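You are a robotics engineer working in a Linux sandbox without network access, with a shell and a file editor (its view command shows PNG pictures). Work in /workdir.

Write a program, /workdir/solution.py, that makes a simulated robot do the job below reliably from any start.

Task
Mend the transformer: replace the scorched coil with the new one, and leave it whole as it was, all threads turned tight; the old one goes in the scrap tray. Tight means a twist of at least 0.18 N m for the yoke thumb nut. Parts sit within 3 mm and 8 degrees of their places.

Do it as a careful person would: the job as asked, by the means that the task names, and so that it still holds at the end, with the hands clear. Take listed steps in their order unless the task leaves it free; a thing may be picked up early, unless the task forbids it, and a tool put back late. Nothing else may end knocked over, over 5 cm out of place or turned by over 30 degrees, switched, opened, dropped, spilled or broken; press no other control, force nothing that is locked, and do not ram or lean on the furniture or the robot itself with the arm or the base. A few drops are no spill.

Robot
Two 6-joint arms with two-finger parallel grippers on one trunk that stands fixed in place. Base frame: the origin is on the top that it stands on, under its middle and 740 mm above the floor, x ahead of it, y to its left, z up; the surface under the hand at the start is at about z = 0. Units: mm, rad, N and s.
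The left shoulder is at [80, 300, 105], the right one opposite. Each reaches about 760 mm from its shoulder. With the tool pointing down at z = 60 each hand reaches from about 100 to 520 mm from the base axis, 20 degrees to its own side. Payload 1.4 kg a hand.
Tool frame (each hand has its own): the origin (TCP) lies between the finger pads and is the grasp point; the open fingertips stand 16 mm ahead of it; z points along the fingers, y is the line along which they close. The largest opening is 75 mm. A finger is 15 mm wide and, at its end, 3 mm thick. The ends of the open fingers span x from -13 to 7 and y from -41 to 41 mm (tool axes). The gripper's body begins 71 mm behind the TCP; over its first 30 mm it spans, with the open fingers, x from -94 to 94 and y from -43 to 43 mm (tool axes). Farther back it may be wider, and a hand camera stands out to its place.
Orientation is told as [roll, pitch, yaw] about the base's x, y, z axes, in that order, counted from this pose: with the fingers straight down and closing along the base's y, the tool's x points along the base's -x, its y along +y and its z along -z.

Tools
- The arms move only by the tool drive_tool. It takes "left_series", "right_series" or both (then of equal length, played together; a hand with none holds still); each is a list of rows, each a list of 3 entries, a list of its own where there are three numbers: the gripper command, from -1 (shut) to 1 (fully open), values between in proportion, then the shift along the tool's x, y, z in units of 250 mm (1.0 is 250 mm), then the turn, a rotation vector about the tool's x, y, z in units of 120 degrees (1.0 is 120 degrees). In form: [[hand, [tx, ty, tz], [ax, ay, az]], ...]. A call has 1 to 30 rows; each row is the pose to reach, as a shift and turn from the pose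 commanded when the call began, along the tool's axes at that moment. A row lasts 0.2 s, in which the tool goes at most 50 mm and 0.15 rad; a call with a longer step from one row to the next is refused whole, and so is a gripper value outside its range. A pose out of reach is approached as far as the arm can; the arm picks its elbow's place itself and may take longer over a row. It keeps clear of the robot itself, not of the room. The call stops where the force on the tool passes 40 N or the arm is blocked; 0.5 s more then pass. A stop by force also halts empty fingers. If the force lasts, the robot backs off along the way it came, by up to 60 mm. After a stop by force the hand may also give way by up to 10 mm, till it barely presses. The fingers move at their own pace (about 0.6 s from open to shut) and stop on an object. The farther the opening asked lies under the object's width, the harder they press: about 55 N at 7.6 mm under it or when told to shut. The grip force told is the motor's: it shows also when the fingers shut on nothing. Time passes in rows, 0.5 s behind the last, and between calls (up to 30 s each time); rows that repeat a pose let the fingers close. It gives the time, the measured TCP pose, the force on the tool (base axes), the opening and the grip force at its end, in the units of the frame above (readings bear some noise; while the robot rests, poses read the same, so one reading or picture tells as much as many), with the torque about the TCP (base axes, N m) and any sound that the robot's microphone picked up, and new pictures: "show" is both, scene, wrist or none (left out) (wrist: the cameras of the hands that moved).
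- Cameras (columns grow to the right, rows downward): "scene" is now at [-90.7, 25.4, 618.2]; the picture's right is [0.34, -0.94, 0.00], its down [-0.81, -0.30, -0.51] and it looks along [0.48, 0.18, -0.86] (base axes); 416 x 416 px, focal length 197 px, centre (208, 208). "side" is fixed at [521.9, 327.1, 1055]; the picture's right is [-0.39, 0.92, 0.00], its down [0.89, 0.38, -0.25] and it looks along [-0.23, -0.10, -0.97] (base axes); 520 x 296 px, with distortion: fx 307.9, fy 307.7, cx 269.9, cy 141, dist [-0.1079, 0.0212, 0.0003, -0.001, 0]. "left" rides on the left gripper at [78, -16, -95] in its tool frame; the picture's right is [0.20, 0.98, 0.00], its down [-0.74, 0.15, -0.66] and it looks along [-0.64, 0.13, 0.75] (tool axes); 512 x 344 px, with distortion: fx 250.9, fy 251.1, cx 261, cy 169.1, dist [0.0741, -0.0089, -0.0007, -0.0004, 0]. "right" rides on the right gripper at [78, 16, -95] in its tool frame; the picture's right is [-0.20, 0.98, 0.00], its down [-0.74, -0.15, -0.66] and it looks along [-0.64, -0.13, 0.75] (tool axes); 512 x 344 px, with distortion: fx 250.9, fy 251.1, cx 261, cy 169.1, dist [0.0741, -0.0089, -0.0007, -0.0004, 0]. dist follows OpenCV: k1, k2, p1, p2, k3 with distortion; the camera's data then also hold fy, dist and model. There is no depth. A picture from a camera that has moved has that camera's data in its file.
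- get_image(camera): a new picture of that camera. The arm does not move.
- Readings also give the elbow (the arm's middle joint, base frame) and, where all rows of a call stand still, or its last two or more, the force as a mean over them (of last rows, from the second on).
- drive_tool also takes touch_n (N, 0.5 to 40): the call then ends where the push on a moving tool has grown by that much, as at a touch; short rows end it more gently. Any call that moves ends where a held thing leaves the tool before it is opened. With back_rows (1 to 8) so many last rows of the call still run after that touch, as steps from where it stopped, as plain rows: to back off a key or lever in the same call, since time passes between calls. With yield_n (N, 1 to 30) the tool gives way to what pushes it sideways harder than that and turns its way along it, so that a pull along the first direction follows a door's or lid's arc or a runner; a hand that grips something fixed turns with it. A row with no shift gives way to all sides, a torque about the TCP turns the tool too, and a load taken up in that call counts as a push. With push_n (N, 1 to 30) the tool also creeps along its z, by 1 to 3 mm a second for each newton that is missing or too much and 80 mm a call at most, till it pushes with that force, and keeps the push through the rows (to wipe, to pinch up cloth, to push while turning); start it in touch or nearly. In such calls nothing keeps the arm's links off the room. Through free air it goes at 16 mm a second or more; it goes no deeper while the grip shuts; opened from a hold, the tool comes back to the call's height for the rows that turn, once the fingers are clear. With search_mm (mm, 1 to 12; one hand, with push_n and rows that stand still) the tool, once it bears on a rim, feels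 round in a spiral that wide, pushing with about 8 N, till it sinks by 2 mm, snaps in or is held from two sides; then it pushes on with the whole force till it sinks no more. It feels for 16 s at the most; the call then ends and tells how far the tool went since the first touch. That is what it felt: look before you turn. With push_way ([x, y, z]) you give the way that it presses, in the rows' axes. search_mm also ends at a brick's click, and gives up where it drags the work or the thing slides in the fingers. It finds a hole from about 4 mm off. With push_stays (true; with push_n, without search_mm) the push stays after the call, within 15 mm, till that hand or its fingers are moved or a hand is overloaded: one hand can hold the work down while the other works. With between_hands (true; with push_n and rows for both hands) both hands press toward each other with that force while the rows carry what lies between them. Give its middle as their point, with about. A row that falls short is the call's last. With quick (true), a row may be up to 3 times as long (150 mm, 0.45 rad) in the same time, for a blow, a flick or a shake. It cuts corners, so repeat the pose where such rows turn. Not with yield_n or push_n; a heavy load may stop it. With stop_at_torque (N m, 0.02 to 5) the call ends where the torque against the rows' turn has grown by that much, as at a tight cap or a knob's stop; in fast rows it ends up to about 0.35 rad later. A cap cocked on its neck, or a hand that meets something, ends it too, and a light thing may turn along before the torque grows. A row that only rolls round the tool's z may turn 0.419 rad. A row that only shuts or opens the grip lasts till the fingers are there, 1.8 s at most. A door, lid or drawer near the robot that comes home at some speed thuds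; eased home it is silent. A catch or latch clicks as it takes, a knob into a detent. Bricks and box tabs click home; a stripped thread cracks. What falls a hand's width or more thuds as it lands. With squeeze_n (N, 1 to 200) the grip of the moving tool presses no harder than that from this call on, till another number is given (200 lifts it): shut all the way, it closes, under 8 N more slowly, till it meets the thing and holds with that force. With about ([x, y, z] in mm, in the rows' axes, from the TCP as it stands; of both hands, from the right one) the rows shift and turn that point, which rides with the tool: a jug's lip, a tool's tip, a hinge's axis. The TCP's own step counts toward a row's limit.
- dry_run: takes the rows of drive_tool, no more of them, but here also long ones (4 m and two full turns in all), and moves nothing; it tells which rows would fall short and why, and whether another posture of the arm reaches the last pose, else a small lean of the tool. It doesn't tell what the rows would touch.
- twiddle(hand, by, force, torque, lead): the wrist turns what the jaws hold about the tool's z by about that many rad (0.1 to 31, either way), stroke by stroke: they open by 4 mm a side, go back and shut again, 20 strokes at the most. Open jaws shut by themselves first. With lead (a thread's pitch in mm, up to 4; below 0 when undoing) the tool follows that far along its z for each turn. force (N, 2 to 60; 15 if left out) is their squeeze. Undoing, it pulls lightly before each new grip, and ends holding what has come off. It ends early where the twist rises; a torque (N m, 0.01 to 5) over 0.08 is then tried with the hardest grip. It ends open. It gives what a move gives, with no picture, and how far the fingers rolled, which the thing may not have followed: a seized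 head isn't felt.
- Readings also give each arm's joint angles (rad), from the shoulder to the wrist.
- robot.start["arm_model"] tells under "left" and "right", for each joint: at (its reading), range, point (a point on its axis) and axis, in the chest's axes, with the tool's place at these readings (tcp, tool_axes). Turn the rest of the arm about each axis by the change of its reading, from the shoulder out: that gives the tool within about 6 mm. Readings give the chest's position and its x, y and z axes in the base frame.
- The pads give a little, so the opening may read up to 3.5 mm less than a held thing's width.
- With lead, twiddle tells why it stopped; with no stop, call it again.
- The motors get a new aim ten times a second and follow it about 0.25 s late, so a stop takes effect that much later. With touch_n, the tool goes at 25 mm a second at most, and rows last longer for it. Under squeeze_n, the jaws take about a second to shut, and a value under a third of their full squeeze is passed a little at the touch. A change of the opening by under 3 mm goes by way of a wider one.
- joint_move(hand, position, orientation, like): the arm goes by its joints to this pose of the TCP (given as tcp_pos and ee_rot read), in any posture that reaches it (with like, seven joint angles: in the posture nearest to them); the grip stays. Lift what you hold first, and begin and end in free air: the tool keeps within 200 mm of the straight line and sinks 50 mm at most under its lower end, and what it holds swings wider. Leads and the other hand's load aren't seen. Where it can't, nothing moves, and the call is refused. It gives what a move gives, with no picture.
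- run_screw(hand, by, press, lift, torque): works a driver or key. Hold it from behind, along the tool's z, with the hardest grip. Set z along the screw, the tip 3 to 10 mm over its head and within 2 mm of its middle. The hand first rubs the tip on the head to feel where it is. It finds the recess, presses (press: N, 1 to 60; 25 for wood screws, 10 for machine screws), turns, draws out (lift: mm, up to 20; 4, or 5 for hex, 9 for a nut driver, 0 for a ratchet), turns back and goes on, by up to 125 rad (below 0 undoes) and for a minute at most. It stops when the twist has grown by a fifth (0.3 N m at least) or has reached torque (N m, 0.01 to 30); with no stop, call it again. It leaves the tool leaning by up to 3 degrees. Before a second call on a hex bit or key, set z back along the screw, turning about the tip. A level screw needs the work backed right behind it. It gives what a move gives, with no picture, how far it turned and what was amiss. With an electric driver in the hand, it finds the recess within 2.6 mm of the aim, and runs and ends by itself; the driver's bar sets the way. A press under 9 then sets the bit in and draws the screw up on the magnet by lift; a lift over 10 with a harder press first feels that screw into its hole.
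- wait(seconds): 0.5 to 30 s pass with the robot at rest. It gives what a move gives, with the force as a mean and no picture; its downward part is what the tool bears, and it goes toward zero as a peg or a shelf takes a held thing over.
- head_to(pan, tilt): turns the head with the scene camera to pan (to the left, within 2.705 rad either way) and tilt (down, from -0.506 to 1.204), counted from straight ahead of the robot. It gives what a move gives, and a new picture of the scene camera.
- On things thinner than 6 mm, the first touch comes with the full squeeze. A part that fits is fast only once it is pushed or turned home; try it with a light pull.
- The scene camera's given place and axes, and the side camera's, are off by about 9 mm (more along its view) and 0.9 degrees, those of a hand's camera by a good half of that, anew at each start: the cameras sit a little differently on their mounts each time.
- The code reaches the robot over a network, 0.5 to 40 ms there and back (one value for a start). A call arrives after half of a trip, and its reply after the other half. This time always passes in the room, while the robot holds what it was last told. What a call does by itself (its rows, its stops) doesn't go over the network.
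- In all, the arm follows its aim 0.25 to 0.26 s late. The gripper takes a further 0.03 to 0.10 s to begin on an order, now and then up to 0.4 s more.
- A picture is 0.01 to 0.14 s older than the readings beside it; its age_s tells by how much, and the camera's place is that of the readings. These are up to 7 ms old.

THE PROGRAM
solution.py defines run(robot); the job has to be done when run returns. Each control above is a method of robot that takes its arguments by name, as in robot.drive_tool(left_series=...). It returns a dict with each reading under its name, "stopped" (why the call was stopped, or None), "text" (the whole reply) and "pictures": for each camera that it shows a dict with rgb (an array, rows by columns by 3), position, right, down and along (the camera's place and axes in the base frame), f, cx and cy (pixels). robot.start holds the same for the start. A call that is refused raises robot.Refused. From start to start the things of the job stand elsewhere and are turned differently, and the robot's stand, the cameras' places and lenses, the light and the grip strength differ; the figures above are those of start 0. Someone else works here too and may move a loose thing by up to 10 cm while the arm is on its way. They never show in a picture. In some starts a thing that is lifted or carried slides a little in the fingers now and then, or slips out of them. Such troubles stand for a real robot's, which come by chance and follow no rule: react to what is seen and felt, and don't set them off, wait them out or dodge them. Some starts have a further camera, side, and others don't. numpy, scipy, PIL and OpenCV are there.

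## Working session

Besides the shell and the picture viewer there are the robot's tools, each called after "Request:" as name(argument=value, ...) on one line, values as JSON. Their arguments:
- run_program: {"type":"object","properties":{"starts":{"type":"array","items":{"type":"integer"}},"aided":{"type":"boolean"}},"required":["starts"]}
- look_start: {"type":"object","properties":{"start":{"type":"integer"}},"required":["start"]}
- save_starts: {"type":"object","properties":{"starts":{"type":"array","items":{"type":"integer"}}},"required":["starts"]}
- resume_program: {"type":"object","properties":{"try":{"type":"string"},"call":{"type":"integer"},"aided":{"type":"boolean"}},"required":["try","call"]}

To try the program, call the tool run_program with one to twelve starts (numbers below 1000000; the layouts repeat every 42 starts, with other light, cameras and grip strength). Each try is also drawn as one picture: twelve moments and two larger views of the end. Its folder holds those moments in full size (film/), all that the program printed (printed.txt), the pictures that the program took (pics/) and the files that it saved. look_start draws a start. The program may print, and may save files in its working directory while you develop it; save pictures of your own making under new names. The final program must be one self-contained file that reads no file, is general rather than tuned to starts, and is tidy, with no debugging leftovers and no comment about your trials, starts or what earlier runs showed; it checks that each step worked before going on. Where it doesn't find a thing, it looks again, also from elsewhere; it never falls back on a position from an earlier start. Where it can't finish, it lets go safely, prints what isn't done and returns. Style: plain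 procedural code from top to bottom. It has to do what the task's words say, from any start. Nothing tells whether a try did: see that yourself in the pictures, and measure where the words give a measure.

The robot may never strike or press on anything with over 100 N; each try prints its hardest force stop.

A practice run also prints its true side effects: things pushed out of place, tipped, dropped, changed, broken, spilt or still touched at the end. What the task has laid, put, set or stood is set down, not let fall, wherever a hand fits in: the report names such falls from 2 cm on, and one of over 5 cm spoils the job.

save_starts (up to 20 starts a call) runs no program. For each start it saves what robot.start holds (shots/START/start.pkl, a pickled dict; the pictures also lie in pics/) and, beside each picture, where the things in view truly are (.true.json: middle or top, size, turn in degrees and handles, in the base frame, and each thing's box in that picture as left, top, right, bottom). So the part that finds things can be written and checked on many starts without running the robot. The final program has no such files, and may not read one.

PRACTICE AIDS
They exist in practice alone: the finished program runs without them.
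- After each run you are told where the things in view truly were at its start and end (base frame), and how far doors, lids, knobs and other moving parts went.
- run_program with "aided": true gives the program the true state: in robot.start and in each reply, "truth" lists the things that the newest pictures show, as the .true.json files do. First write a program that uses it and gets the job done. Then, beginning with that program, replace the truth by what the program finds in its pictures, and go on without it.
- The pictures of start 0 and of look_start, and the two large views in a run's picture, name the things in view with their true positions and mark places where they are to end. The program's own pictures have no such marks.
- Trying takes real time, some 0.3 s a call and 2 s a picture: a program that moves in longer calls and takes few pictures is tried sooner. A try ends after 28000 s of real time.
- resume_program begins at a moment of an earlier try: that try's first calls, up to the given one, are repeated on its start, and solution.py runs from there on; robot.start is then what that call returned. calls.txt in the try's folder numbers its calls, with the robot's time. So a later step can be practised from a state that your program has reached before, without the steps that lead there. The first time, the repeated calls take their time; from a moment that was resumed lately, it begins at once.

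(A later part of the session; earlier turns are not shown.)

```bash
cd /workdir && cat src/d_vision.py src/e_arm.py
```

```text
# ---------------------------------------------------------------- pictures

def project(view, points):
    """Pixels of points given in the camera's axes."""
    depth = np.maximum(points[..., 2], 1.0)
    x, y = points[..., 0] / depth, points[..., 1] / depth
    k1, k2, p1, p2, k3 = view["dist"]
    r = np.minimum(x * x + y * y, 2.5)
    gain = 1 + r * (k1 + r * (k2 + r * k3))
    return np.stack([view["cx"] + view["f"] * (x * gain + 2 * p1 * x * y + p2 * (r + 2 * x * x)),
                     view["cy"] + view["fy"] * (y * gain + 2 * p2 * x * y + p1 * (r + 2 * y * y))], -1)


def within(view, pixels, rim=0):
    height, width = view["rgb"].shape[:2]
    return np.all((pixels >= rim) & (pixels <= np.array([width, height]) - 1 - rim), axis=-1)


def read(image, pixels):
    pixels = pixels.astype(np.float32)
    return cv2.remap(image, pixels[..., 0], pixels[..., 1], cv2.INTER_LINEAR, borderMode=cv2.BORDER_REPLICATE)


def tones(rgb):
    """Each pixel's brightness, redness and blueness, as logarithms relative to the green bench."""
    log = np.log(cv2.GaussianBlur(rgb, (0, 0), 0.7) + 8)
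    tone = np.stack([log.mean(2), log[..., 0] - log[..., 1], log[..., 2] - log[..., 1]], -1)
    bench = np.array([4.85, -0.29, -0.15])
    for spread in (2.0, 1.3, 1.0):
        near = np.all(np.abs(tone - bench) < np.array([0.4, 0.08, 0.06]) * spread, -1) & (tone[..., 1] < -0.14)
        if near.sum() > 1500:
            bench = np.median(tone[near], 0)
    return (tone - bench).astype(np.float32)


def camera_pose(picture):
    axes = np.array([picture[k] for k in ("right", "down", "along")]).T
    return pose(picture["position"], Rotation.from_matrix(axes).as_matrix())


def make_view(picture):
    """A picture with its lens, its camera's pose and, for each paint, how well each pixel matches it."""
    rgb = picture["rgb"].astype(np.float32)
    tone = tones(rgb)
    likely = np.zeros((METAL + 1,) + rgb.shape[:2], np.float32)
    for paint, (middle, spread) in enumerate(PAINT_TONES):
        off = (((tone - np.float32(middle)) / np.float32(spread)) ** 2).sum(-1)
        likely[paint] = (1 + off / 8) ** -5.5 / np.prod(spread)
    likely /= likely.sum(0)
    likely[METAL] = likely[IRON] + likely[STEEL]
    return {"rgb": rgb, "paint": likely, "camera": camera_pose(picture),
            "f": picture["f"], "fy": picture.get("fy", picture["f"]), "cx": picture["cx"], "cy": picture["cy"],
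            "dist": np.array(picture.get("dist", np.zeros(5)), float)}


# ---------------------------------------------------------------- fitting a shape's outline to a picture

def cast(body, seen, rays):
    """How far along each ray (camera's axes) a shape at the pose `seen` is hit, and which of its solids."""
    normals = (body["planes"][:, :3] @ seen[:3, :3].T).astype(np.float32)
    height = (body["planes"][:, 3] - normals @ seen[:3, 3]).astype(np.float32)
    slope = normals @ rays.T.astype(np.float32)
    slope[np.abs(slope) < 1e-6] = 1e-6
    reach = -height[:, None] / slope
    enter = np.maximum.reduceat(np.where(slope < 0, reach, 0), body["first"])
    leave = np.minimum.reduceat(np.where(slope > 0, reach, np.inf), body["first"])
    enter[enter >= leave] = np.inf
    return enter.min(0), enter.argmin(0)


def outline(view, body, seen, others):
    """The shape's visible outline: points, a way outward from each, and the paints inside and outside."""
    points, along, one, other = (body["edges"][:, k:k + 3] for k in (0, 3, 6, 9))
    look = points - inv(seen)[:3, 3]
    ahead = carry(seen, points)
    keep = ((one * look).sum(1) * (other * look).sum(1) < 0) & (ahead[:, 2] > 20)
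    keep &= within(view, project(view, ahead), 4) & (norm(ahead[:, :2], axis=1) < 1.5 * ahead[:, 2])
    points, ahead, owner = points[keep], ahead[keep], body["owner"][keep]
    outward = np.cross(along[keep], look[keep])
    outward *= (np.sign((outward * (one + other)[keep]).sum(1)) / norm(outward, axis=1))[:, None]
    outward *= ahead[:, 2:] / view["f"]
    rays = np.vstack([carry(seen, points + outward * k) for k in (-2.0, -0.3, 0.8, 2.0)])
    depth, hit = cast(body, seen, rays)
    paint = np.where(np.isfinite(depth), body["paints"][hit], BENCH)
    for other_body, other_seen in others:
        other_depth, other_hit = cast(other_body, other_seen, rays)
        nearer = other_depth < depth
        paint[nearer], depth[nearer], hit[nearer] = other_body["paints"][other_hit[nearer]], other_depth[nearer], -1
    paint, hit, depth = paint.reshape(4, -1), hit.reshape(4, -1), depth.reshape(4, -1)
    keep = (hit[1] == owner) & np.isfinite(depth[1]) & (depth[2] > 0.98)
    keep &= (paint[0] == paint[1]) & (paint[2] == paint[3]) & (paint[1] != paint[2])
    keep &= (paint[1] != OTHER) & (paint[2] != OTHER)
    return points[keep], outward[keep], paint[1][keep], paint[2][keep]


def contrast(maps, inner, outer, at_inner, at_outer):
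    """From -1 to 1: how well the pixels on the two sides of outline points have the paints expected."""
    height, width = maps.shape[1:]

    def lead(pixels):
        x = np.clip(np.rint(pixels[..., 0]).astype(int), 0, width - 1)
        y = np.clip(np.rint(pixels[..., 1]).astype(int), 0, height - 1)
        return maps[inner, y, x] - maps[outer, y, x]
    return (lead(at_inner) - lead(at_outer)) / 2


def rough_fit(view, body, seen, others, spread, levels=(6.0, 4.0, 2.5, 1.5), tries=500):
    """Search poses round `seen`; the columns of `spread` are its likely errors (twists in the shape's axes)."""
    guess, middle, width = seen, np.zeros(spread.shape[1]), np.eye(spread.shape[1])
    for blur in levels:
        maps = np.array([cv2.GaussianBlur(m, (0, 0), blur * 0.7) for m in view["paint"]])
        points, outward, inner, outer = outline(view, body, seen, others)
        if len(points) < 12:
            break
        pick = RANDOM.permutation(len(points))[:220]
        points, outward, inner, outer = points[pick], outward[pick], inner[pick], outer[pick]
        sides = np.vstack([points - outward * (1 + blur / 2), points + outward * (1 + blur / 2)])
        for _ in range(3):
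            draws = middle + RANDOM.normal(size=(tries, len(middle))) @ width.T
            moves = draws @ spread.T
            turned = sides @ Rotation.from_rotvec(moves[:, 3:]).as_matrix().transpose(0, 2, 1)
            pixels = project(view, carry(guess, turned + moves[:, None, :3]))
            match = contrast(maps, inner, outer, pixels[:, :len(points)], pixels[:, len(points):]).mean(1)
            best = draws[np.argsort(0.002 * (draws ** 2).sum(1) - match)[:tries // 16]]
            middle = best.mean(0)
            width = np.linalg.cholesky(np.cov(best.T) * 1.4 + width @ width.T * 0.08)
        seen = guess @ twist(spread @ middle)
    return seen


def measure_edges(view, body, seen, others, reach):
    """For each outline point: the offset of the picture's edge (px), its weight, and its change with a twist."""
    points, outward, inner, outer = outline(view, body, seen, others)
    if len(points) < 8:
        return np.zeros(0), np.zeros(0), np.zeros((0, 6))
    pixels = project(view, carry(seen, points))
    slope = np.stack([project(view, carry(seen, points + 0.01 * e)) - pixels for e in np.eye(3)], 1) / 0.01
    along = np.einsum("nk,nkp->np", np.cross(outward, points - inv(seen)[:3, 3]), slope)
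    normal = along[:, ::-1] * (1, -1) / norm(along, axis=1)[:, None]
    normal *= np.sign((np.einsum("nk,nkp->np", outward, slope) * normal).sum(1))[:, None]
    steps = np.arange(-reach - 1.5, reach + 1.6, 0.5)
    line = pixels[:, None] + normal[:, None] * steps[None, :, None]
    beside = normal[:, None, ::-1] * (1, -1)
    colours = sum(read(view["rgb"], line + beside * k) for k in (-1, 0, 1)) / 3
    steep = norm(colours[:, 4:] - colours[:, :-4], axis=2)
    line, steps = line[:, 3:-3], steps[3:-3]
    before, here, after = steep[:, :-2], steep[:, 1:-1], steep[:, 2:]
    fits = contrast(view["paint"], inner[:, None], outer[:, None], line - 2.5 * normal[:, None],
                    line + 2.5 * normal[:, None])
    merit = np.where((here >= before) & (here > after), here / (here + 25) * np.clip(fits + 0.15, 0, 0.8), 0)
    rows, best = np.arange(len(points)), (merit * np.exp(-(steps / reach) ** 2)).argmax(1)
    before, here, after = before[rows, best], here[rows, best], after[rows, best]
    offset = steps[best] + 0.25 * np.clip((before - after) / np.minimum(before - 2 * here + after, -1e-3), -1, 1)
    shift = np.einsum("nkp,np->nk", slope, normal)
    return offset, merit[rows, best] / 0.6, np.c_[shift, np.cross(points, shift)]


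def measure_dots(view, body, seen, others, reach):
    """The same for the dark dots on a shape's top, which are sought along its x. Their offsets count in 6 px."""
    offset, merit, change = [], [], []
    window = np.mgrid[-2 * reach - 4:2 * reach + 4.1:0.25, -5:5.1:0.25, 0:1][..., 0].transpose(1, 2, 0)
    for dot in body["dots"]:
        ahead, pixels = carry(seen, dot), project(view, carry(seen, dot + window))
        hidden = any(cast(*other, ahead[None])[0] < 0.99 for other in others + [(body, seen)])
        if hidden or not within(view, pixels).all():
            continue
        patch = cv2.GaussianBlur(np.log(read(view["rgb"], pixels).mean(2) + 8), (0, 0), 4)
        xx, yy, xy = (cv2.Sobel(patch, -1, *order)[16:-16, 14:-14] for order in ((2, 0), (0, 2), (1, 1)))
        darkness = 4 * np.sqrt(np.maximum(xx * yy - xy ** 2, 0)) * (xx > 0)
        pixel = project(view, ahead)
        slope = np.array([project(view, carry(seen, dot + 0.01 * e)) - pixel for e in np.eye(3)]).T / 0.06
        offset += list((pixels[16:-16, 14:-14].reshape(-1, 2)[darkness.argmax()] - pixel) / 6)
        merit += [250 * (darkness.max() > 0.04)] * 2
        change += list(np.c_[slope, np.cross(dot, slope)])
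    return np.array(offset), np.array(merit), np.reshape(change, (-1, 6))


def fine_fit(view, body, seen, others, spread, guess=None, reaches=(5, 4, 3, 2, 2)):
    """Refine a pose on the picture's edges. Gives it, the share of the outline found, and its information."""
    guess = seen if guess is None else guess
    amount = np.linalg.pinv(spread) @ twist_of(inv(guess) @ seen)
    for reach in reaches:
        edges = measure_edges(view, body, seen, others, reach)
        if not len(edges[0]):
            return seen, 0.0, np.zeros((6, 6))
        offset, merit, change = map(np.concatenate, zip(edges, measure_dots(view, body, seen, others, reach)))
        step, slope = np.zeros(len(amount)), change @ spread
        for _ in range(4):
            miss = offset - slope @ step
            weight = 0.6 * merit / (1 + (miss / (0.3 * reach)) ** 2) ** 2
            step = np.linalg.solve(slope.T * weight @ slope + np.eye(len(step)), slope.T * weight @ offset - amount)
        amount = amount + step
        seen = guess @ twist(spread @ amount)
    found = np.mean(np.minimum(merit * 3, 1) * (np.abs(miss) < 1.0))
    return seen, found, change.T * weight @ change


def match(view, body, seen, others):
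    """From 0 to 1: how well the picture has the shape's paints where they would show, and the bench round them."""
    ahead = carry(seen, body["edges"][::5, :3])
    ways = ahead[:, :2] / np.maximum(ahead[:, 2:], 20)
    steps = np.linspace(-0.12, 1.12, 26)
    rays = np.stack(np.meshgrid(steps, steps), -1).reshape(-1, 2) * np.ptp(ways, axis=0) + ways.min(0)
    rays = np.c_[rays, np.ones(len(rays))]
    depth, hit = cast(body, seen, rays)
    paint, pixels = np.where(np.isfinite(depth), body["paints"][hit], BENCH), project(view, rays)
    shown = within(view, pixels) & (norm(rays, axis=1) < 1.8)
    for other_body, other_seen in others:
        shown &= cast(other_body, other_seen, rays)[0] >= depth
    if shown[paint != BENCH].sum() < 0.45 * (paint != BENCH).sum():
        return 0.0
    shown &= (paint != OTHER) & (paint != HOLE)
    paint, (x, y) = paint[shown], np.rint(pixels[shown]).astype(int).T
    counts, likely = np.bincount(paint, minlength=1), np.bincount(paint, view["paint"][paint, y, x], minlength=1)
    weights = np.minimum(counts, 40) / max(1, np.minimum(counts, 40).sum())
    return np.exp(weights @ np.log(likely / np.maximum(counts, 1) + 0.03)) if len(paint) > 40 else 0.0


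# ---------------------------------------------------------------- the arms

JOINTS = [0, 1, 3, 4, 5, 6]
TRAIL = np.array([4, 6, 8, 5, 3, 6]) / 1000  # how far friction makes each joint trail its command, rad
SAFE_HEIGHT = 138.0
WRIST = np.array([-44.0, 0.0, -135.0])
# The outermost points of the open hand, in tool axes: fingertips, fingers, their bases and the camera.
HAND = np.array([(x, side * y, z) for side in (-1, 1) for x, y, z in (
    (7, 42, 16), (-13, 42, 16), (-35, 52, -20), (8, 62, -50), (-45, 62, -50), (-96, 62, -50), (-94, 20, -62),
    (55, 20, -103), (98, 30, -85))], float)


def make_arms(robot):
    left, right = make_arm(robot, "left"), make_arm(robot, "right")
    left["mate"], right["mate"] = right, left
    return [left, right]


def make_arm(robot, name):
    """An arm's model and state. "pose" is where the tool truly is, "aim" its command as the robot reckons."""
    start = robot.start
    model, chest = start["arm_model"][name], np.array(start["chest position"])
    axes = np.array(model["axis"])[JOINTS]
    arm = {"robot": robot, "name": name, "range": np.array(model["range"])[JOINTS],
           "at": np.array(model["at"])[JOINTS], "points": np.array(model["point"])[JOINTS] + chest,
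           "axes": axes / norm(axes, axis=1)[:, None],
           "tool": pose(model["tcp"] + chest, Rotation.from_matrix(np.array(model["tool_axes"]).T).as_matrix()),
           "offset": np.zeros(6), "sag": np.zeros(6), "grip": 1.0, "load": None, "views": [], "tried": [],
           "mate": None, "in_the_way": False,
           "landmark": None, "anchor": None, "doubt": np.diag(np.square([0.01, 0.015, 0.015, 0.03, 0.03, 0.04])),
           "crowding": np.zeros(CELLS.shape[:3], np.float32)}
    take_reading(arm, start)
    arm["aim"] = arm["read"]
    arm["mount"] = inv(arm["read"]) @ camera_pose(start["pictures"][name])
    arm["base"] = arm["points"][0] * (1, 1, 0)
    return arm


def forward(arm, joints):
    """The tool's pose at these joint angles, how it moves with each of them, and where the elbow is."""
    m, points, axes = np.eye(4), [], []
    for point, axis, angle in zip(arm["points"], arm["axes"], joints - arm["at"]):
        points.append(carry(m, point))
        axes.append(m[:3, :3] @ axis)
        spin = turn(axis * angle)
        m = m @ pose(point - spin @ point, spin)
    m = m @ arm["tool"]
    return m, np.c_[np.cross(axes, m[:3, 3] - points), axes].T, points[2]


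def solve(arm, target, joints):
    """The joint angles near `joints` that come closest to this pose, and by how much they miss it."""
    for _ in range(20):
        m, slope, _ = forward(arm, joints)
        miss = np.r_[target[:3, 3] - m[:3, 3], 200 * cv2.Rodrigues(target[:3, :3] @ m[:3, :3].T)[0][:, 0]]
        if norm(miss) < 0.02:
            break
        slope[3:] *= 200
        step = np.linalg.solve(slope.T @ slope + 10 * np.eye(6), slope.T @ miss)
        joints = joints + step * min(1, 0.5 / np.abs(step).max())
    return joints, norm(miss)


def azimuth(arm, place):
    way = place[:3, 3] - arm["base"]
    return np.arctan2(way[1], way[0])


def radius(arm, place):
    return norm(place[:2, 3] - arm["base"][:2])


def posture(arm, target):
    """The joint readings, elbow up, at which the tool truly has this pose, and their room to the joints' ends."""
    way = azimuth(arm, target)
    roll = wrap(yaw_of(target[:3, :3] @ DOWN_AXES) - way) * -np.sign(arm["axes"][5] @ arm["tool"][:3, 2])
    joints, miss = solve(arm, target, np.array([way * arm["axes"][0, 2], 0.3, 1.3, 1.3, 1.57, roll]))
    joints = joints - arm["offset"]
    room = min(*(joints - arm["range"][:, 0]), *(arm["range"][:, 1] - joints), joints[1] + 0.8, 2.6 - joints[2])
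    return joints, room if miss < 0.1 else -1.0


def leeway(arm, target):
    """How far a pose is within reach, in rad. The hand has to stay clear of the arm's base and of the trunk, and
    the elbow may not stick out far to the side, where there may be a wall."""
    joints, room = posture(arm, target)
    as_read, _, elbow = forward(arm, joints)
    points = np.vstack([carry(target, HAND), carry(as_read, HAND)])
    from_base = norm(points - arm["base"] - np.outer(np.minimum(points[:, 2], 105), UP), axis=1).min()
    from_trunk = np.hypot(points[:, 0] - np.interp(points[:, 2], (115, 170), (0, -60)), points[:, 1]).min()
    sticking_out = (abs(elbow[1]) - abs(arm["base"][1])) * (joints[1] < 0)
    return min(room, (from_base - 74) / 400, (from_trunk - 43) / 400, (87 - sticking_out) / 400)


def in_reach(arm, *targets):
    return all(leeway(arm, target) > 0.03 for target in targets)


def take_reading(arm, reply):
    name = arm["name"]
    axes = Rotation.from_euler("xyz", reply[name + "_ee_rot"]).as_matrix() @ DOWN_AXES
    arm["read"] = pose(reply[name + "_tcp_pos"], axes)
    arm["joints"] = solve(arm, arm["read"], np.array(reply[name + "_joint angles"])[JOINTS])[0]
    arm["pose"] = forward(arm, arm["joints"] + arm["offset"])[0]
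    arm["force"], arm["torque"] = np.array(reply[name + "_contact_force"]), np.array(reply[name + "_torque"])
    arm["gap"], arm["stopped"] = reply[name + "_finger_gap"], reply.get("stopped")
    arm["elbow"] = np.array(reply[name + "_elbow"])
    if "commanded pose is now" in reply["text"]:
        arm["aim"] = arm["read"]
    elif "out of reach" in reply["text"]:
        arm["aim"], arm["stopped"] = forward(arm, arm["joints"] + arm["sag"])[0], "it can't get there"
    if "would meet the other arm" in reply["text"]:
        arm["mate"]["in_the_way"] = True


def drive(arm, aims, gap=None, show="none", **options):
    """Play a row for each of these commanded poses."""
    if gap is not None:
        arm["grip"] = gap / 37.5 - 1
    steps = [twist_of(inv(arm["aim"]) @ aim) for aim in aims]
    rows = [[arm["grip"], (step[:3] / 250).tolist(), (step[3:] / (2 * np.pi / 3)).tolist()] for step in steps]
    try:
        reply = arm["robot"].drive_tool(**{arm["name"] + "_series": rows}, show=show, **options)
    except arm["robot"].Refused as refusal:
        raise Setback(f"a move was refused: {refusal}") from refusal
    arm["aim"] = aims[-1]
    take_reading(arm, reply)
    if arm["load"] and arm["gap"] < arm["load"]["thing"]["width"] - 10:
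        load, arm["load"] = arm["load"], None
        load["thing"].update(place=arm["pose"] @ load["in_hand"], missing=True, fallen=True)
        arm["sag"] = load["sag"]
        raise Setback(f"the {load['thing']['name']} slipped out of the fingers")
    return reply


def set_gap(arm, gap):
    drive(arm, [arm["aim"]], min(gap, 75))


def lead(arm, postures):
    """Commands for a run of joint readings, each joint led by as much as it is going to trail."""
    last, way, aims = arm["joints"], np.zeros(6), []
    for joints in postures:
        way = np.clip(way + (joints - last) / 0.003, -1, 1)
        command = np.clip(joints + arm["sag"] + TRAIL * way, arm["range"][:, 0] + 0.003, arm["range"][:, 1] - 0.003)
        aims.append(forward(arm, command)[0])
        last = joints
    return aims


def between(one, other, share):
    return one @ twist(twist_of(inv(one) @ other) * share)


def row_count(one, other, step, spin):
    way = twist_of(inv(one) @ other)
    return max(1, int(np.ceil(max(norm(way[:3]) / step, norm(way[3:]) / spin))))


def rows_through(arm, postures):
    """Commands that lead through these joint readings in steps of the length allowed."""
    aims, last = [], arm["aim"]
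    for aim in lead(arm, postures):
        count = row_count(last, aim, 48, 0.145)
        aims += [between(last, aim, (k + 1) / count) for k in range(count)]
        last = aim
    return aims


def follow(arm, postures, rest=1, free=True):
    """Run through these joint readings. In free air, learn from where the arm ends how much it sags."""
    aims = rows_through(arm, postures)
    aims += aims[-1:] * rest
    for first in range(0, len(aims), 30):
        drive(arm, aims[first:first + 30])
        if arm["stopped"]:
            raise Setback(f"the {arm['name']} arm was stopped: {arm['stopped']}")
    short = norm((forward(arm, postures[-1])[0] - arm["read"])[:3, 3])
    if free and short > (10 if norm(arm["force"]) > 15 else 30):
        if norm(arm["force"]) < 8:
            arm["aim"] = forward(arm, arm["joints"] + arm["sag"])[0]
        raise Setback(f"the {arm['name']} arm hasn't got to its goal")
    if free:
        arm["sag"] = np.clip(arm["sag"] + 0.4 * np.clip(postures[-1] - arm["joints"], -0.03, 0.03), -0.05, 0.05)


def gripping(height, yaw, tilt=0.0):
    """The tool's pose on an upright thing, its pads upright too; `tilt` points the fingers forward."""
    return pose(UP * (height + 2 * tilt), turn(UP * yaw) @ DOWN_AXES @ turn((0, -tilt, 0)))


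def backed(hand, length):
    """The tool's pose drawn back along its fingers."""
    return hand @ pose(-UP * length)


def leaned(arm, place, lean):
    """The same pose with the fingers leaning away from the arm's base."""
    return pose(place[:3, 3], turn(heading(azimuth(arm, place) - np.pi / 2) * lean) @ place[:3, :3])


def eased(arm, place):
    """The same pose, leaned as little as it takes to bring it into reach."""
    for lean in np.arange(0, 0.9, 0.015):
        if posture(arm, leaned(arm, place, lean))[1] > 0.015:
            return leaned(arm, place, lean)
    return place


def move(arm, target, step=10.0, free=True):
    """Go straight to a true pose."""
    count = max(2, row_count(arm["pose"], target, step, 0.1))
    postures = [posture(arm, eased(arm, between(arm["pose"], target, (k + 1) / count)))[0] for k in range(count)]
    if np.abs(np.diff([arm["joints"]] + postures, axis=0)).max() > 0.6:
        raise Setback(f"the {arm['name']} arm has no straight way to its goal")
    follow(arm, postures, free=free)


def touch_down(arm, target, press=5.0, farthest=20.0):
    """Lower the hand till something bears it, with about `press` N; `target` is where that is expected."""
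    depth = press
    move(arm, lifted(target, -depth), 5, free=False)
    while arm["pose"][2, 3] - target[2, 3] + depth < press - 1 and depth < farthest:
        depth += 3
        move(arm, lifted(target, -depth), 5, free=False)


def relax(arm):
    """Command the pose that the arm has, so that it presses on nothing."""
    drive(arm, rows_through(arm, [arm["joints"]]))


# ---------------------------------------------------------------- keeping clear of the room

CELL, LEVEL = 10.0, 30.0
CELLS = np.mgrid[0:300:LEVEL, -300:900:CELL, -900:900:CELL].transpose(1, 2, 3, 0)[..., [1, 2, 0]]


def update_map(arm, things):
    """How crowded the space is with unknown things, from 0 to 1. What the camera has seen the bench through is
    free, and so is all above it."""
    free = (norm(CELLS[..., :2] - arm["base"][:2], axis=-1) < 150) & (CELLS[..., 2] > 60)
    for view in arm["views"]:
        ahead = carry(inv(view["camera"]), CELLS)
        pixels = project(view, ahead)
        shown = within(view, pixels) & (norm(ahead[..., :2], axis=-1) < 1.5 * ahead[..., 2])
        bench = cv2.erode(cv2.blur(view["paint"][BENCH], (3, 3)), np.ones((3, 3))) > 0.6
        free[shown] |= bench[tuple(np.rint(pixels[shown]).astype(int).T[::-1])]
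    free = np.logical_or.accumulate(free)
    homes = [(thing["body"], thing["home"]) for thing in things.values() if "home" in thing]
    for body, place in surroundings(things) + homes:
        over = np.all(np.abs(carry(inv(place), CELLS[0])[..., :2]) < body["size"][:2] + 8, axis=-1)
        free[:, over] = True
    mate = arm["mate"]
    wrist = carry(mate["pose"], WRIST)
    for point in np.vstack([np.linspace(mate["elbow"], end, 7) for end in (mate["base"], wrist)] + [carry(mate["pose"], HAND)]):
        free &= ((CELLS - point) ** 2).sum(-1) > 55 ** 2
    arm["crowding"] = np.array([0.7 * cv2.GaussianBlur(level, (0, 0), 1.5) + 0.3 * cv2.GaussianBlur(level, (0, 0), 4.5)
                                for level in np.float32(~free)])


def crowding(arm, points):
    cells = ((points - CELLS[0, 0, 0] + (CELL / 2, CELL / 2, -10)) / (CELL, CELL, LEVEL)).astype(int)[:, [2, 0, 1]]
    return arm["crowding"][tuple(np.clip(cells, 0, np.array(CELLS.shape[:3]) - 1).T)]


def hand_points(arm, hand):
    """The outermost points of the hand and of the wrist's housing, with the tool at this pose."""
    wrist = pose(carry(hand, WRIST))
    outward = heading(azimuth(arm, wrist))
    return np.vstack([carry(hand, HAND), wrist[:3, 3] + outward * 60, wrist[:3, 3] + outward * 95])


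def underside(arm, hand):
    """The height of the lowest point of the hand and its load."""
    load, low = arm["load"], carry(hand, HAND)[:, 2].min()
    return min(low, lowest(load["thing"]["body"], hand @ load["in_hand"])) if load else low


def aloft(arm, place, farthest=np.inf):
    """A pose above `place` that is clear of the things on the bench: leaned, drawn in or righted as that takes."""
    way = azimuth(arm, place)
    righted = [pose(place[:3, 3]) @ gripping(0, yaw) for yaw in (yaw_of(place[:3, :3] @ DOWN_AXES), way)]
    for hand in [place] + righted * int(place[2, 2] > -0.85):
        for lean in np.arange(0, 0.9, 0.05):
            drawn_in = max(0, radius(arm, place) - farthest, 400 * (lean - 0.4))
            above = leaned(arm, pose(-heading(way) * drawn_in) @ hand, lean)
            above = lifted(above, max(0, SAFE_HEIGHT - underside(arm, above)))
            if in_reach(arm, above):
                return above
    return lifted(place, max(0, SAFE_HEIGHT - underside(arm, place)))


def route(arm, stations):
    """Joint readings that lead through these poses."""
    postures, joints, place = [], arm["joints"], arm["pose"]
    for station in stations:
        goal = posture(arm, station)[0]
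        count = max(row_count(place, station, 35, 0.13), int(np.abs(goal - joints).max() / 0.13) + 1)
        postures += [joints + (goal - joints) * (k + 1) / count for k in range(count)]
        joints, place = goal, station
    return postures


def travel(arm, target):
    """Go up, round the arm's base as far drawn in as the room asks, and down to a true pose."""
    def cost(postures):
        hands = [forward(arm, joints + arm["offset"])[0] for joints in postures]
        return 0.02 * len(hands) + np.sum([crowding(arm, hand_points(arm, hand)).sum() ** 2 for hand in hands])

    if posture(arm, target)[1] < -0.3:
        raise Setback(f"the {arm['name']} arm doesn't reach its goal")
    up, down, routes = [aloft(arm, arm["pose"])], [aloft(arm, target)], []
    for farthest in (None, 300, 230, 180, 140):
        detour = [aloft(arm, place, farthest) for place in (arm["pose"], target)] if farthest else []
        routes.append(route(arm, [station for station in up + detour + down if in_reach(arm, station)] + [target]))
    follow(arm, min(routes, key=cost), rest=2)
```

```bash
cd /workdir && cat src/f_look.py
```

```text
# ---------------------------------------------------------------- finding things with a hand's camera

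HAND_DOUBT = np.array([3, 3, 3, 0.012, 0.012, 0.012])  # how far a hand may be from where it is believed to be
PLANE = np.mgrid[-300:900:5, -900:900:5, 0:1].transpose(1, 2, 3, 0)[:, :, 0].astype(float)


def place_camera(arm, view):
    """Note where the camera was for this picture, by what is now known of the arm, and what it held before it."""
    view["hand"] = forward(arm, view["joints"] + arm["offset"])[0]
    view["camera"] = view["hand"] @ arm["mount"]
    view["fingers"] = [(fingers(round(view["gap"]), 1.5), inv(arm["mount"]))]
    return view


def look(arm):
    view = make_view(drive(arm, [arm["aim"]], show="wrist")["pictures"][arm["name"]])
    view.update(joints=arm["joints"], gap=arm["gap"])
    return place_camera(arm, view)


def in_the_way(view, others):
    back = inv(view["camera"])
    return view["fingers"] + [(body, back @ place) for body, place in others]


def hand_spread(view, place, hand):
    """How the likely errors of the hand's pose show as twists of a thing at this place."""
    return adjoint(inv(place) @ view["hand"] @ pose((-20, 0, -50))) * hand


def locate(view, body, guess, own, hand, others):
    """Fit a shape near `guess`, given the likely errors of its own pose and of the hand's."""
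    spread = np.c_[np.diag(own), hand_spread(view, guess, hand)]
    spread = np.linalg.cholesky(spread @ spread.T + 1e-10 * np.eye(6))
    guess, others = inv(view["camera"]) @ guess, in_the_way(view, others)
    seen, found, information = fine_fit(view, body, rough_fit(view, body, guess, others, spread), others, spread, guess)
    return view["camera"] @ seen, found, information


def patches(view, thing):
    """The places over the bench where the picture has most of a thing's paints."""
    ahead = carry(inv(view["camera"]), PLANE + UP * thing["mark"][2])
    pixels = project(view, ahead)
    shown = within(view, pixels) & (norm(ahead[..., :2], axis=-1) < 1.5 * ahead[..., 2])
    share = cv2.GaussianBlur(read(view["paint"][thing["paints"]].sum(0), pixels) * shown, (0, 0), thing["spot"] / 5)
    peaks = (share == cv2.dilate(share, np.ones((7, 7)))) & (share > 0.04)
    return PLANE[peaks][np.argsort(-share[peaks])[:8]]


def spot(things, view, thing, doubt):
    """Search a whole picture for a thing that stands upright on the bench. Gives how sure that is, and the fit."""
    body, others = body_of(things, thing), surroundings(things, thing)
    back, hiding = inv(view["camera"]), in_the_way(view, others)
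    own = np.r_[[thing["spot"] / 3 + 3] * 2, 0, 0, 0, 0.15]
    guesses = [flat(*patch, yaw) @ pose(np.multiply(thing["mark"], (-1, -1, 0))) for patch in patches(view, thing)
               for yaw in np.arange(0, 2 * np.pi / thing["turns"] - 0.01, np.pi / 9)]
    guesses.sort(key=lambda guess: -match(view, body, back @ guess, hiding))
    best = (0.0, None, None)
    for guess in guesses[:3] + [guess @ flat(0, 0, 0, np.pi) for guess in guesses[:1] if thing["turns"] == 1]:
        place, found, information = locate(view, body, guess, own, HAND_DOUBT * doubt, others)
        sure = found * match(view, body, back @ place, hiding)
        log('   spot', thing['name'], show(place), round(found, 2), round(sure, 2))
        if sure > best[0] and lowest(body, place) > -6 * doubt and lean_of(place) < 0.15:
            best = (sure, place, information)
    return best


def calibrate_camera(arm, views):
    """Find how the camera sits on its mount, from the outline of the open fingers."""
    guess, spread = inv(arm["mount"]), adjoint(arm["mount"]) * (3, 3, 6, 0.005, 0.005, 0.005)
    fits = []
    for view in views:
        body = fingers(round(view["gap"], 1))
        fits.append(fine_fit(view, body, rough_fit(view, body, guess, [], spread), [], spread, guess))
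    best = sorted(fits, key=lambda fit: -fit[1])[:3]
    log('fingers', np.array([f[1] for f in fits]), six(twist_of(best[0][0] @ arm['mount'])))
    if best[1][1] > 0.5:
        arm["mount"] = inv(guess @ twist(np.median([twist_of(inv(guess) @ fit[0]) for fit in best], axis=0)))


def learn_offsets(arm, view, place, information):
    """Refine the joints' reading errors from where the arm's landmark is seen: one step of a Kalman filter.
    Its state is those errors and the landmark's x, y and yaw. Gives the landmark's corrected place."""
    if arm["anchor"] is None:
        arm["anchor"] = flat(place[0, 3], place[1, 3], 0, yaw_of(place))
        arm["doubt"] = block_diag(arm["doubt"][:6, :6], np.diag(np.square([50, 50, 0.3])))
    anchor, tcp, from_hand = arm["anchor"], view["hand"][:3, 3], inv(view["hand"]) @ place
    error = anchor @ inv(place)
    miss = np.r_[carry(error, tcp) - tcp, turn_of(error[:3, :3])]
    slope = np.c_[forward(arm, view["joints"] + arm["offset"])[1], -np.eye(6)[:, :2],
                  -np.r_[np.cross(UP, tcp - anchor[:3, 3]), UP]]
    lever = adjoint(pose(-tcp) @ place)
    noise = np.diag(np.square([0.8] * 3 + [0.006] * 3)) + 4 * lever @ inv(information + 1e-3 * np.eye(6)) @ lever.T
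    doubt = arm["doubt"] + np.diag(np.square([0.0005] * 6 + [0.1, 0.1, 0.001]))
    weight = inv(slope @ doubt @ slope.T + noise)
    if miss @ weight @ miss > 60:
        arm["anchor"] = None
        return place
    step = doubt @ slope.T @ weight @ miss
    arm["doubt"] = doubt - doubt @ slope.T @ weight @ slope @ doubt
    arm["offset"] = arm["offset"] + step[:6]
    arm["anchor"] = flat(anchor[0, 3] + step[6], anchor[1, 3] + step[7], 0, yaw_of(anchor) + step[8])
    arm["pose"] = forward(arm, arm["joints"] + arm["offset"])[0]
    return place_camera(arm, view)["hand"] @ from_hand


def follow_load(things, arm, view):
    """Correct by a picture how the hand's load sits in the fingers, in which it may slide and swivel."""
    load, others = arm["load"], in_the_way(view, surroundings(things))
    body, first, last = load["thing"]["body"], inv(arm["mount"]) @ load["seized"], inv(arm["mount"]) @ load["in_hand"]
    spread = adjoint(inv(load["seized"])) * (1.2, 0.7, 4, 0.012, 0.05, 0.012)
    seen, found, _ = fine_fit(view, body, rough_fit(view, body, last, others, spread), others, spread, first)
    log('  load', round(found, 2), 'slid', six(twist_of(arm['mount'] @ seen @ inv(load["seized"]))))
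    if found > 0.45:
        load["in_hand"] = arm["mount"] @ seen


def watch(things, arm, thing, doubt=1.0):
    """Take a picture, and correct by it the place of this thing, unless it is hidden, and of the hand's load."""
    view, load = look(arm), arm["load"]
    thing = things["transformer"] if mounted(thing) else thing
    body, others = body_of(things, thing), surroundings(things, thing)
    held = [(load["thing"]["body"], arm["pose"] @ load["in_hand"])] if load else []
    fits = []
    for width in (doubt, 2.5):
        own = np.array([1, 1, 0, 0, 0, 0.5 / body["size"][0]]) * width ** 2 + np.repeat((thing["fallen"], 0), 3)
        if not fits or fits[0][1] < 0.72:
            fits.append(locate(view, body, thing["place"], own, HAND_DOUBT * width, others + held))
    place, found, information = max(fits, key=lambda fit: fit[1])
    log('  watch', thing['name'], round(found, 2), show(place), arm['offset'] * 1000)
    shown = [(body, place)]
    if not information.any():
        return view
    if found < 0.52:
        overlay(view, shown, 'lost')
        thing["missing"] = True
        thing["fallen"] |= "rests" in thing and arm["landmark"] == "transformer"
        raise Setback(f"the {thing['name']} isn't where it was")
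    thing["place"] = place
    if load:
        follow_load(things, arm, view)
        shown.append((load['thing']['body'], arm["pose"] @ load["in_hand"]))
        log('     on thing', six(twist_of(inv(place) @ arm["pose"] @ load["in_hand"])))
    overlay(view, shown, 'watch')
    if thing["name"] == arm["landmark"] and not thing["fallen"] and not (load and load["thing"]["name"] == "yoke"):
        place = learn_offsets(arm, view, place, information)
    thing["place"] = place if thing["name"] == "transformer" else settled(thing, place)
    return view


def seen_on_seat(things, view, part, rise):
    """Where a part shows on the transformer, counted from its seat; None if it isn't seated at about this rise."""
    seat = things["transformer"]["place"] @ part["seat"]
    place, found, _ = locate(view, part["body"], lifted(seat, rise), (1.5, 1.5, 2.5, 0.02, 0.02, 0.03),
                             np.zeros(6), surroundings(things, part))
    on = inv(seat) @ place
    log('  on seat', part['name'], round(found, 2), six(twist_of(on)))
    seated = found > 0.5 and norm(on[:2, 3]) < 3 and abs(on[2, 3] - rise) < 3 and lean_of(on) < 0.07
    return on if seated else None


def note_seated(things, arm, part, doubt):
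    """Look whether a loose part is on its leg or its studs, and note it there if so."""
    try:
        view = watch(things, arm, things["transformer"], doubt)
    except Setback:
        things["transformer"]["missing"] = False  # the part may lie across it and hide it
        return False
    for rise in (THREAD, 1.5) if "thread" in part else (0.0,):
        on = seen_on_seat(things, view, part, rise)
        if on is not None:
            play = flat(on[0, 3], on[1, 3], 0, yaw_of(on)) if part["turns"] == 4 else np.eye(4)
            part.update(place=None, rise=rise, play=play, missing=False, fallen=False)
            return True
    return False


# ---------------------------------------------------------------- finding a part that may lie anyhow

def skin(body, count=240):
    """Points spread over a shape's surface, with their normals and paints."""
    points, paints = [], []
    for axes in Rotation.random(60, RANDOM).as_matrix():
        seen = pose((0, 0, 2000), axes)
        rays = np.c_[RANDOM.uniform(-1, 1, (300, 2)) * norm(body["size"]) / 2000, np.ones(300)]
        depth, hit = cast(body, seen, rays)
        points += list(carry(inv(seen), (rays * depth[:, None])[np.isfinite(depth)]))
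        paints += list(body["paints"][hit[np.isfinite(depth)]])
    pick = RANDOM.permutation(len(points))[:count]
    points, alone = np.array(points)[pick], [(body, np.eye(4))]
    normals = np.array([clearance(alone, points + 0.01 * e) - clearance(alone, points) for e in np.eye(3)]).T
    return points, normals / norm(normals, axis=1)[:, None], np.array(paints)[pick]


def surprises(arm, view, room):
    """On a coarse grid of pixels: how much better each paint explains the picture than the known things do, and
    the depth of those things."""
    height, width = view["rgb"].shape[:2]
    pixels = np.mgrid[0:height:2, 0:width:2].transpose(1, 2, 0)[..., ::-1].astype(float)
    lens = np.array([[view["f"], 0, view["cx"]], [0, view["fy"], view["cy"]], [0, 0, 1]])
    ways = cv2.undistortPoints(pixels.reshape(-1, 1, 2), lens, view["dist"])[:, 0]
    rays = np.c_[ways, np.ones(len(ways))]
    depth = view["camera"][2, 3] / np.maximum(-rays @ view["camera"][2, :3], 0.05)
    paint = np.where(crowding(arm, carry(view["camera"], rays * depth[:, None])) < 0.6, BENCH, OTHER)
    for body, seen in in_the_way(view, room):
        reach, hit = cast(body, seen, rays)
        paint, depth = np.where(reach < depth, body["paints"][hit], paint), np.minimum(reach, depth)
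    paint, likely = paint.reshape(pixels.shape[:2]), view["paint"][:, ::2, ::2]
    expected = np.array([cv2.dilate(np.uint8(paint == k), np.ones((5, 5))) for k in range(METAL + 1)])
    gains = np.float32(0.8 * likely + 0.2 - 1.2 * (likely * expected).sum(0))
    gains = np.where(expected[OTHER], gains * 0.4 - 0.25, gains)
    return np.array([cv2.GaussianBlur(gain, (0, 0), 1) for gain in gains]), depth.reshape(paint.shape)


def gain_at(view, gains, depth, paints, points):
    """The gain of a paint at the pixel of each point, or 0 where it is hidden; and its depth."""
    ahead = carry(inv(view["camera"]), points)
    pixels = project(view, ahead)
    shown = within(view, pixels, 1) & (np.abs(ahead[..., :2]).max(-1) < 1.5 * ahead[..., 2])
    x, y = np.moveaxis(np.rint(pixels / 2 * shown[..., None]).astype(int), -1, 0)
    return gains[paints, y, x] * (shown & (ahead[..., 2] < depth[y, x] + 6)), np.maximum(ahead[..., 2], 20)


def likely_poses(arm, views, part, room):
    """For each way in which a part may rest, the pose in which it covers most of what the known things don't explain."""
    sights = [(view, *surprises(arm, view, room)) for view in views]
    skins = {roll: skin(looks(part, rolled(part, roll))) for roll in part["rests"]}

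    def merit(states, roll):
        """A state is the part's middle, its roll beyond `roll`, its pitch and its yaw."""
        points, normals, paints = skins[roll]
        axes = Rotation.from_euler("xyz", states[:, 3:] + (roll, 0, 0)).as_matrix().transpose(0, 2, 1)
        places, total = (points - UP * part["middle"]) @ axes + states[:, None, :3], 0
        for view, gains, depth in sights:
            gain, ahead = gain_at(view, gains, depth, paints, places)
            facing = np.maximum(((normals @ axes) * (view["camera"][:3, 3] - places)).sum(-1), 0)
            total = total + (np.where(places[..., 2] < -5, -1, gain) * facing / ahead ** 3).sum(1)
        return total * np.exp(-0.3 * (states[:, 3:5] ** 2).sum(1))

    cells = np.vstack([PLANE[norm(PLANE - arm["base"], axis=-1) < 580] + UP * z for z in range(10, 130, 15)])
    votes = sum(gain_at(view, gains[part["paints"]].max(0)[None], depth, 0, cells)[0] for view, gains, depth in sights)
    best = np.argsort(-votes)[:20000]
    best = best[(votes[best] > 0.1) & ((cells[best, 2] < 30) | (clearance(room, cells[best]) < part["spot"] + 10))]
    steps, poses = np.r_[1, 1, 1, part["sway"] / part["body"]["size"][[1, 0]], 1 / part["body"]["size"][0]], []
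    for roll in part["rests"] if len(best) else ():
        middles = cells[RANDOM.choice(best, 3000, p=votes[best] ** 4 / np.sum(votes[best] ** 4))]
        states = np.c_[middles, RANDOM.normal(0, 0.15 * part["sway"], (3000, 2)), RANDOM.uniform(0, 2 * np.pi, 3000)]
        states = states[np.argsort(-merit(states, roll))[:20]]
        for size in np.geomspace(9, 1, 24):
            moves = RANDOM.normal(size=(20, 20, 6)) * steps * size * np.linspace(0, 1, 20)[:, None, None]
            merits = merit((states + moves).reshape(-1, 6), roll).reshape(20, 20)
            states = (states + moves)[merits.argmax(0), np.arange(20)]
        state = states[merits.max(0).argmax()]
        poses.append(pose(state[:3], Rotation.from_euler("xyz", state[3:] + (roll, 0, 0)).as_matrix())
                     @ pose(-UP * part["middle"]))
        log('   likely', round(roll, 1), show(poses[-1]), round(merits.max() * 1000, 2))
    return poses


def likeness(view, body, place, room):
    """How well a shape's outline fits the picture, at the best of some small shifts."""
    seen, shifts = inv(view["camera"]) @ place, np.mgrid[-7:8, -7:8].T.reshape(-1, 1, 2)
    points, outward, inner, outer = outline(view, body, seen, in_the_way(view, room))
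    sides = [project(view, carry(seen, points + outward * k)) + shifts for k in (-1.5, 1.5)]
    return contrast(view["paint"], inner, outer, *sides).sum(1).max() / max(len(points), 20)


def fit_all(views, part, place, room):
    """Fit a part to several pictures at once. Gives how sure that is, and its pose."""
    body = looks(part, place)
    for doubt in (3, 1.5):
        own, weights, pull = np.r_[1, 1, 1, 0.6 / body["size"][[1, 0, 0]]] * doubt, 0, 0
        for view in views:
            seen, found, information = locate(view, body, place, own, HAND_DOUBT, room)
            spread = hand_spread(view, place, HAND_DOUBT * 0.6)
            weight = found * inv(4 * inv(information + 1e-3 * np.eye(6)) + spread @ spread.T)
            weights, pull = weights + weight, pull + weight @ twist_of(inv(place) @ seen)
        place = place @ twist(np.linalg.solve(weights + np.diag(0.1 / own ** 2), pull))
    sure = []
    for view in views:
        seen, found, _ = locate(view, body, place, np.zeros(6), HAND_DOUBT * 0.7, room)
        sure.append(found * match(view, body, inv(view["camera"]) @ seen, in_the_way(view, room)))
    log('   fit', part['name'], show(place), np.array(sure))
    return sum(sure) / (np.count_nonzero(sure) + 0.5), place


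def unravel(things, arm, views, part):
    """The pose of a part that may lie anyhow, and how sure it is."""
    room, fits = surroundings(things, part), [(0.0, None)]
    for place in likely_poses(arm, views, part, room):
        body, middle = looks(part, place), pose(carry(place, UP * part["middle"]))
        guesses = [turned @ inv(middle) @ place for turned in turnings(middle, 24)]
        guess = max(guesses, key=lambda guess: sum(likeness(view, body, guess, room) for view in views))
        fits.append(fit_all(views, part, guess, room))
    return max(fits, key=lambda fit: fit[0])


# ---------------------------------------------------------------- looking round

def lookout(arm, way, yaw):
    """A pose as close to the arm's base as can be, from which the camera overlooks the bench."""
    for reach in range(140, 240, 10):
        hand = leaned(arm, pose(arm["base"] + heading(way) * reach) @ gripping(165, yaw), 0.15)
        if in_reach(arm, hand):
            break
    return aloft(arm, hand)


def draw_in(arm):
    """Bring the hand close to the arm's base. While the room is unknown, the fingers are nearly shut for that."""
    grip = arm["grip"]
    if not arm["views"]:
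        set_gap(arm, 10)
    travel(arm, lookout(arm, azimuth(arm, arm["pose"]), yaw_of(arm["pose"][:3, :3] @ DOWN_AXES)))
    arm["grip"] = grip


def withdraw(arm):
    travel(arm, lookout(arm, 0, 0))


def give_way(arm):
    """Draw the hand in, and turn the arm away from the other one as far as the room is known to be free."""
    draw_in(arm)
    ways = np.sign(arm["base"][1]) * np.array([0.9, 0.6, 0.3] if arm["views"] else [])
    asides = [aside for aside in (lookout(arm, way, way) for way in ways) if crowding(arm, hand_points(arm, aside)).sum() < 1]
    travel(arm, asides[0] if asides else lookout(arm, 0, 0))


def sweep(arm):
    """Draw the hand in, and take pictures of the bench all round the arm."""
    inward, views = -np.sign(arm["base"][1]), []
    draw_in(arm)
    for way, yaw in ((0.3, -1.2), (0.3, -0.45), (0.3, 0.3), (0.9, 0.9), (1.3, 1.6)):
        travel(arm, lookout(arm, way * inward, yaw * inward))
        views.append(look(arm))
    if not arm["views"]:
        calibrate_camera(arm, views)
    arm["views"] += views
    return views


def viewpoint(things, arm, point, side, near):
    """A free pose from which the camera looks at a point from this side; if `near`, as low as the room allows."""
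    room, way, choices = surroundings(things), azimuth(arm, pose(point)), []
    for height in (point[2] + 40, point[2] + 75, 165) if near else (165,):
        for drawn_in in range(0, 400, 40):
            ground = point * (1, 1, 0) - heading(way + side) * 0.35 * (height - point[2]) - heading(way) * drawn_in
            hand = pose(ground) @ gripping(height, way + side)
            hand = aloft(arm, hand) if height >= 165 else hand
            cramped = np.clip(1 - clearance(room, carry(hand, HAND)) / 35, 0, 2).sum() * (height < 165)
            crowded = crowding(arm, hand_points(arm, hand)).sum()
            if crowded < 3 and radius(arm, hand) > 120 and in_reach(arm, hand) and not behind_trunk(arm, hand):
                choices.append((crowded + 5 * cramped + height / 100 + drawn_in / 60
                                + max(0, radius(arm, hand) - 350) / 40, hand))
    return min(choices, key=lambda choice: choice[0], default=(0, lookout(arm, way, way + side)))[1]


def look_at(things, arm, point, near=False):
    """Pictures of a point from three sides."""
    arm["grip"], views = 1.0, []
    for side in (0, 1.2, -1.2) + RANDOM.uniform(-0.25, 0.25, 3):
        travel(arm, viewpoint(things, arm, point, side, near))
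        views.append(look(arm))
    return views


def examine(things, arm, part, views):
    """Look in these pictures for a part that may lie anyhow, and then make sure of it from close by."""
    sure, place = unravel(things, arm, views, part)
    log('unravel far', part['name'], round(sure, 2), place is not None and show(place))
    if sure > 0.12:
        views = look_at(things, arm, carry(place, UP * part["middle"]), "thread" in part)
        sure, place = unravel(things, arm, views, part)
        log('unravel near', part['name'], round(sure, 2), place is not None and show(place))
    if place is not None: [overlay(v, [(looks(part, place), place)], 'fall%d' % k) for k, v in enumerate(views)]
    if sure > 0.25:
        part.update(place=settled(part, place), missing=False)
    return sure > 0.25


def pick_out(things, arm, thing, views):
    """Look for a thing in these pictures of the arm, and note its place. Tells whether it was found."""
    views = [place_camera(arm, view) for view in views]
    if thing["fallen"]:
        return examine(things, arm, thing, views)
    sightings = [(*spot(things, view, thing, 2 if arm["landmark"] else 4), view) for view in views]
    sure, place, information, view = max(sightings, key=lambda sighting: sighting[0])
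    log('pick out', thing['name'], arm['name'], np.array([s[0] for s in sightings]), place is not None and show(place))
    if place is not None: overlay(view, [(body_of(things, thing), place)], 'spot_' + thing['name'][:4].strip())
    if sure < 0.25:
        return False
    if arm["landmark"] in (None, thing["name"]):
        arm.update(landmark=thing["name"], anchor=None)
        place = learn_offsets(arm, view, place, information)
    thing.update(place=settled(thing, place), missing=False)
    thing.setdefault("home", thing["place"])
    return True


def refresh(things, arm):
    for view in arm["views"]:
        place_camera(arm, view)
    update_map(arm, things)


def search(things, arms, thing):
    """Look for a thing all over the bench, with one arm after the other."""
    for arm in arms:
        views = sweep(arm)
        refresh(things, arm)
        found = pick_out(things, arm, thing, views)
        refresh(things, arm)
        withdraw(arm)
        if found:
            return
    thing["fallen"] = "rests" in thing and thing["place"] is not None
    raise Setback(f"the {thing['name']} is nowhere to be seen")


def survey(things, arms):
    """Find the things, put the arm that is nearer to the transformer first, and learn its reading errors."""
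    core = things["transformer"]
    search(things, arms, core)
    arms.sort(key=lambda arm: radius(arm, core["place"]))
    arm = arms[0]
    if arm["landmark"] is None:
        search(things, [arm], core)
    for along, yaw in ((0, 0), (70, 1.2), (-70, -1.2)):
        over = core["place"] @ pose((along, 0, 0))
        yaw += azimuth(arm, over)
        travel(arm, aloft(arm, flat(*(over[:2, 3] - 25 * heading(yaw)[:2])) @ gripping(165, yaw)))
        if along == 0 and not pick_out(things, arm, core, [look(arm)]):
            raise Setback("the transformer isn't where it was")
        arm["views"].append(watch(things, arm, core, 2.5))
    for name in ("tray", "new coil"):
        if not pick_out(things, arm, things[name], arm["views"]):
            withdraw(arm)
            search(things, arms[::-1], things[name])
    refresh(things, arm)
```

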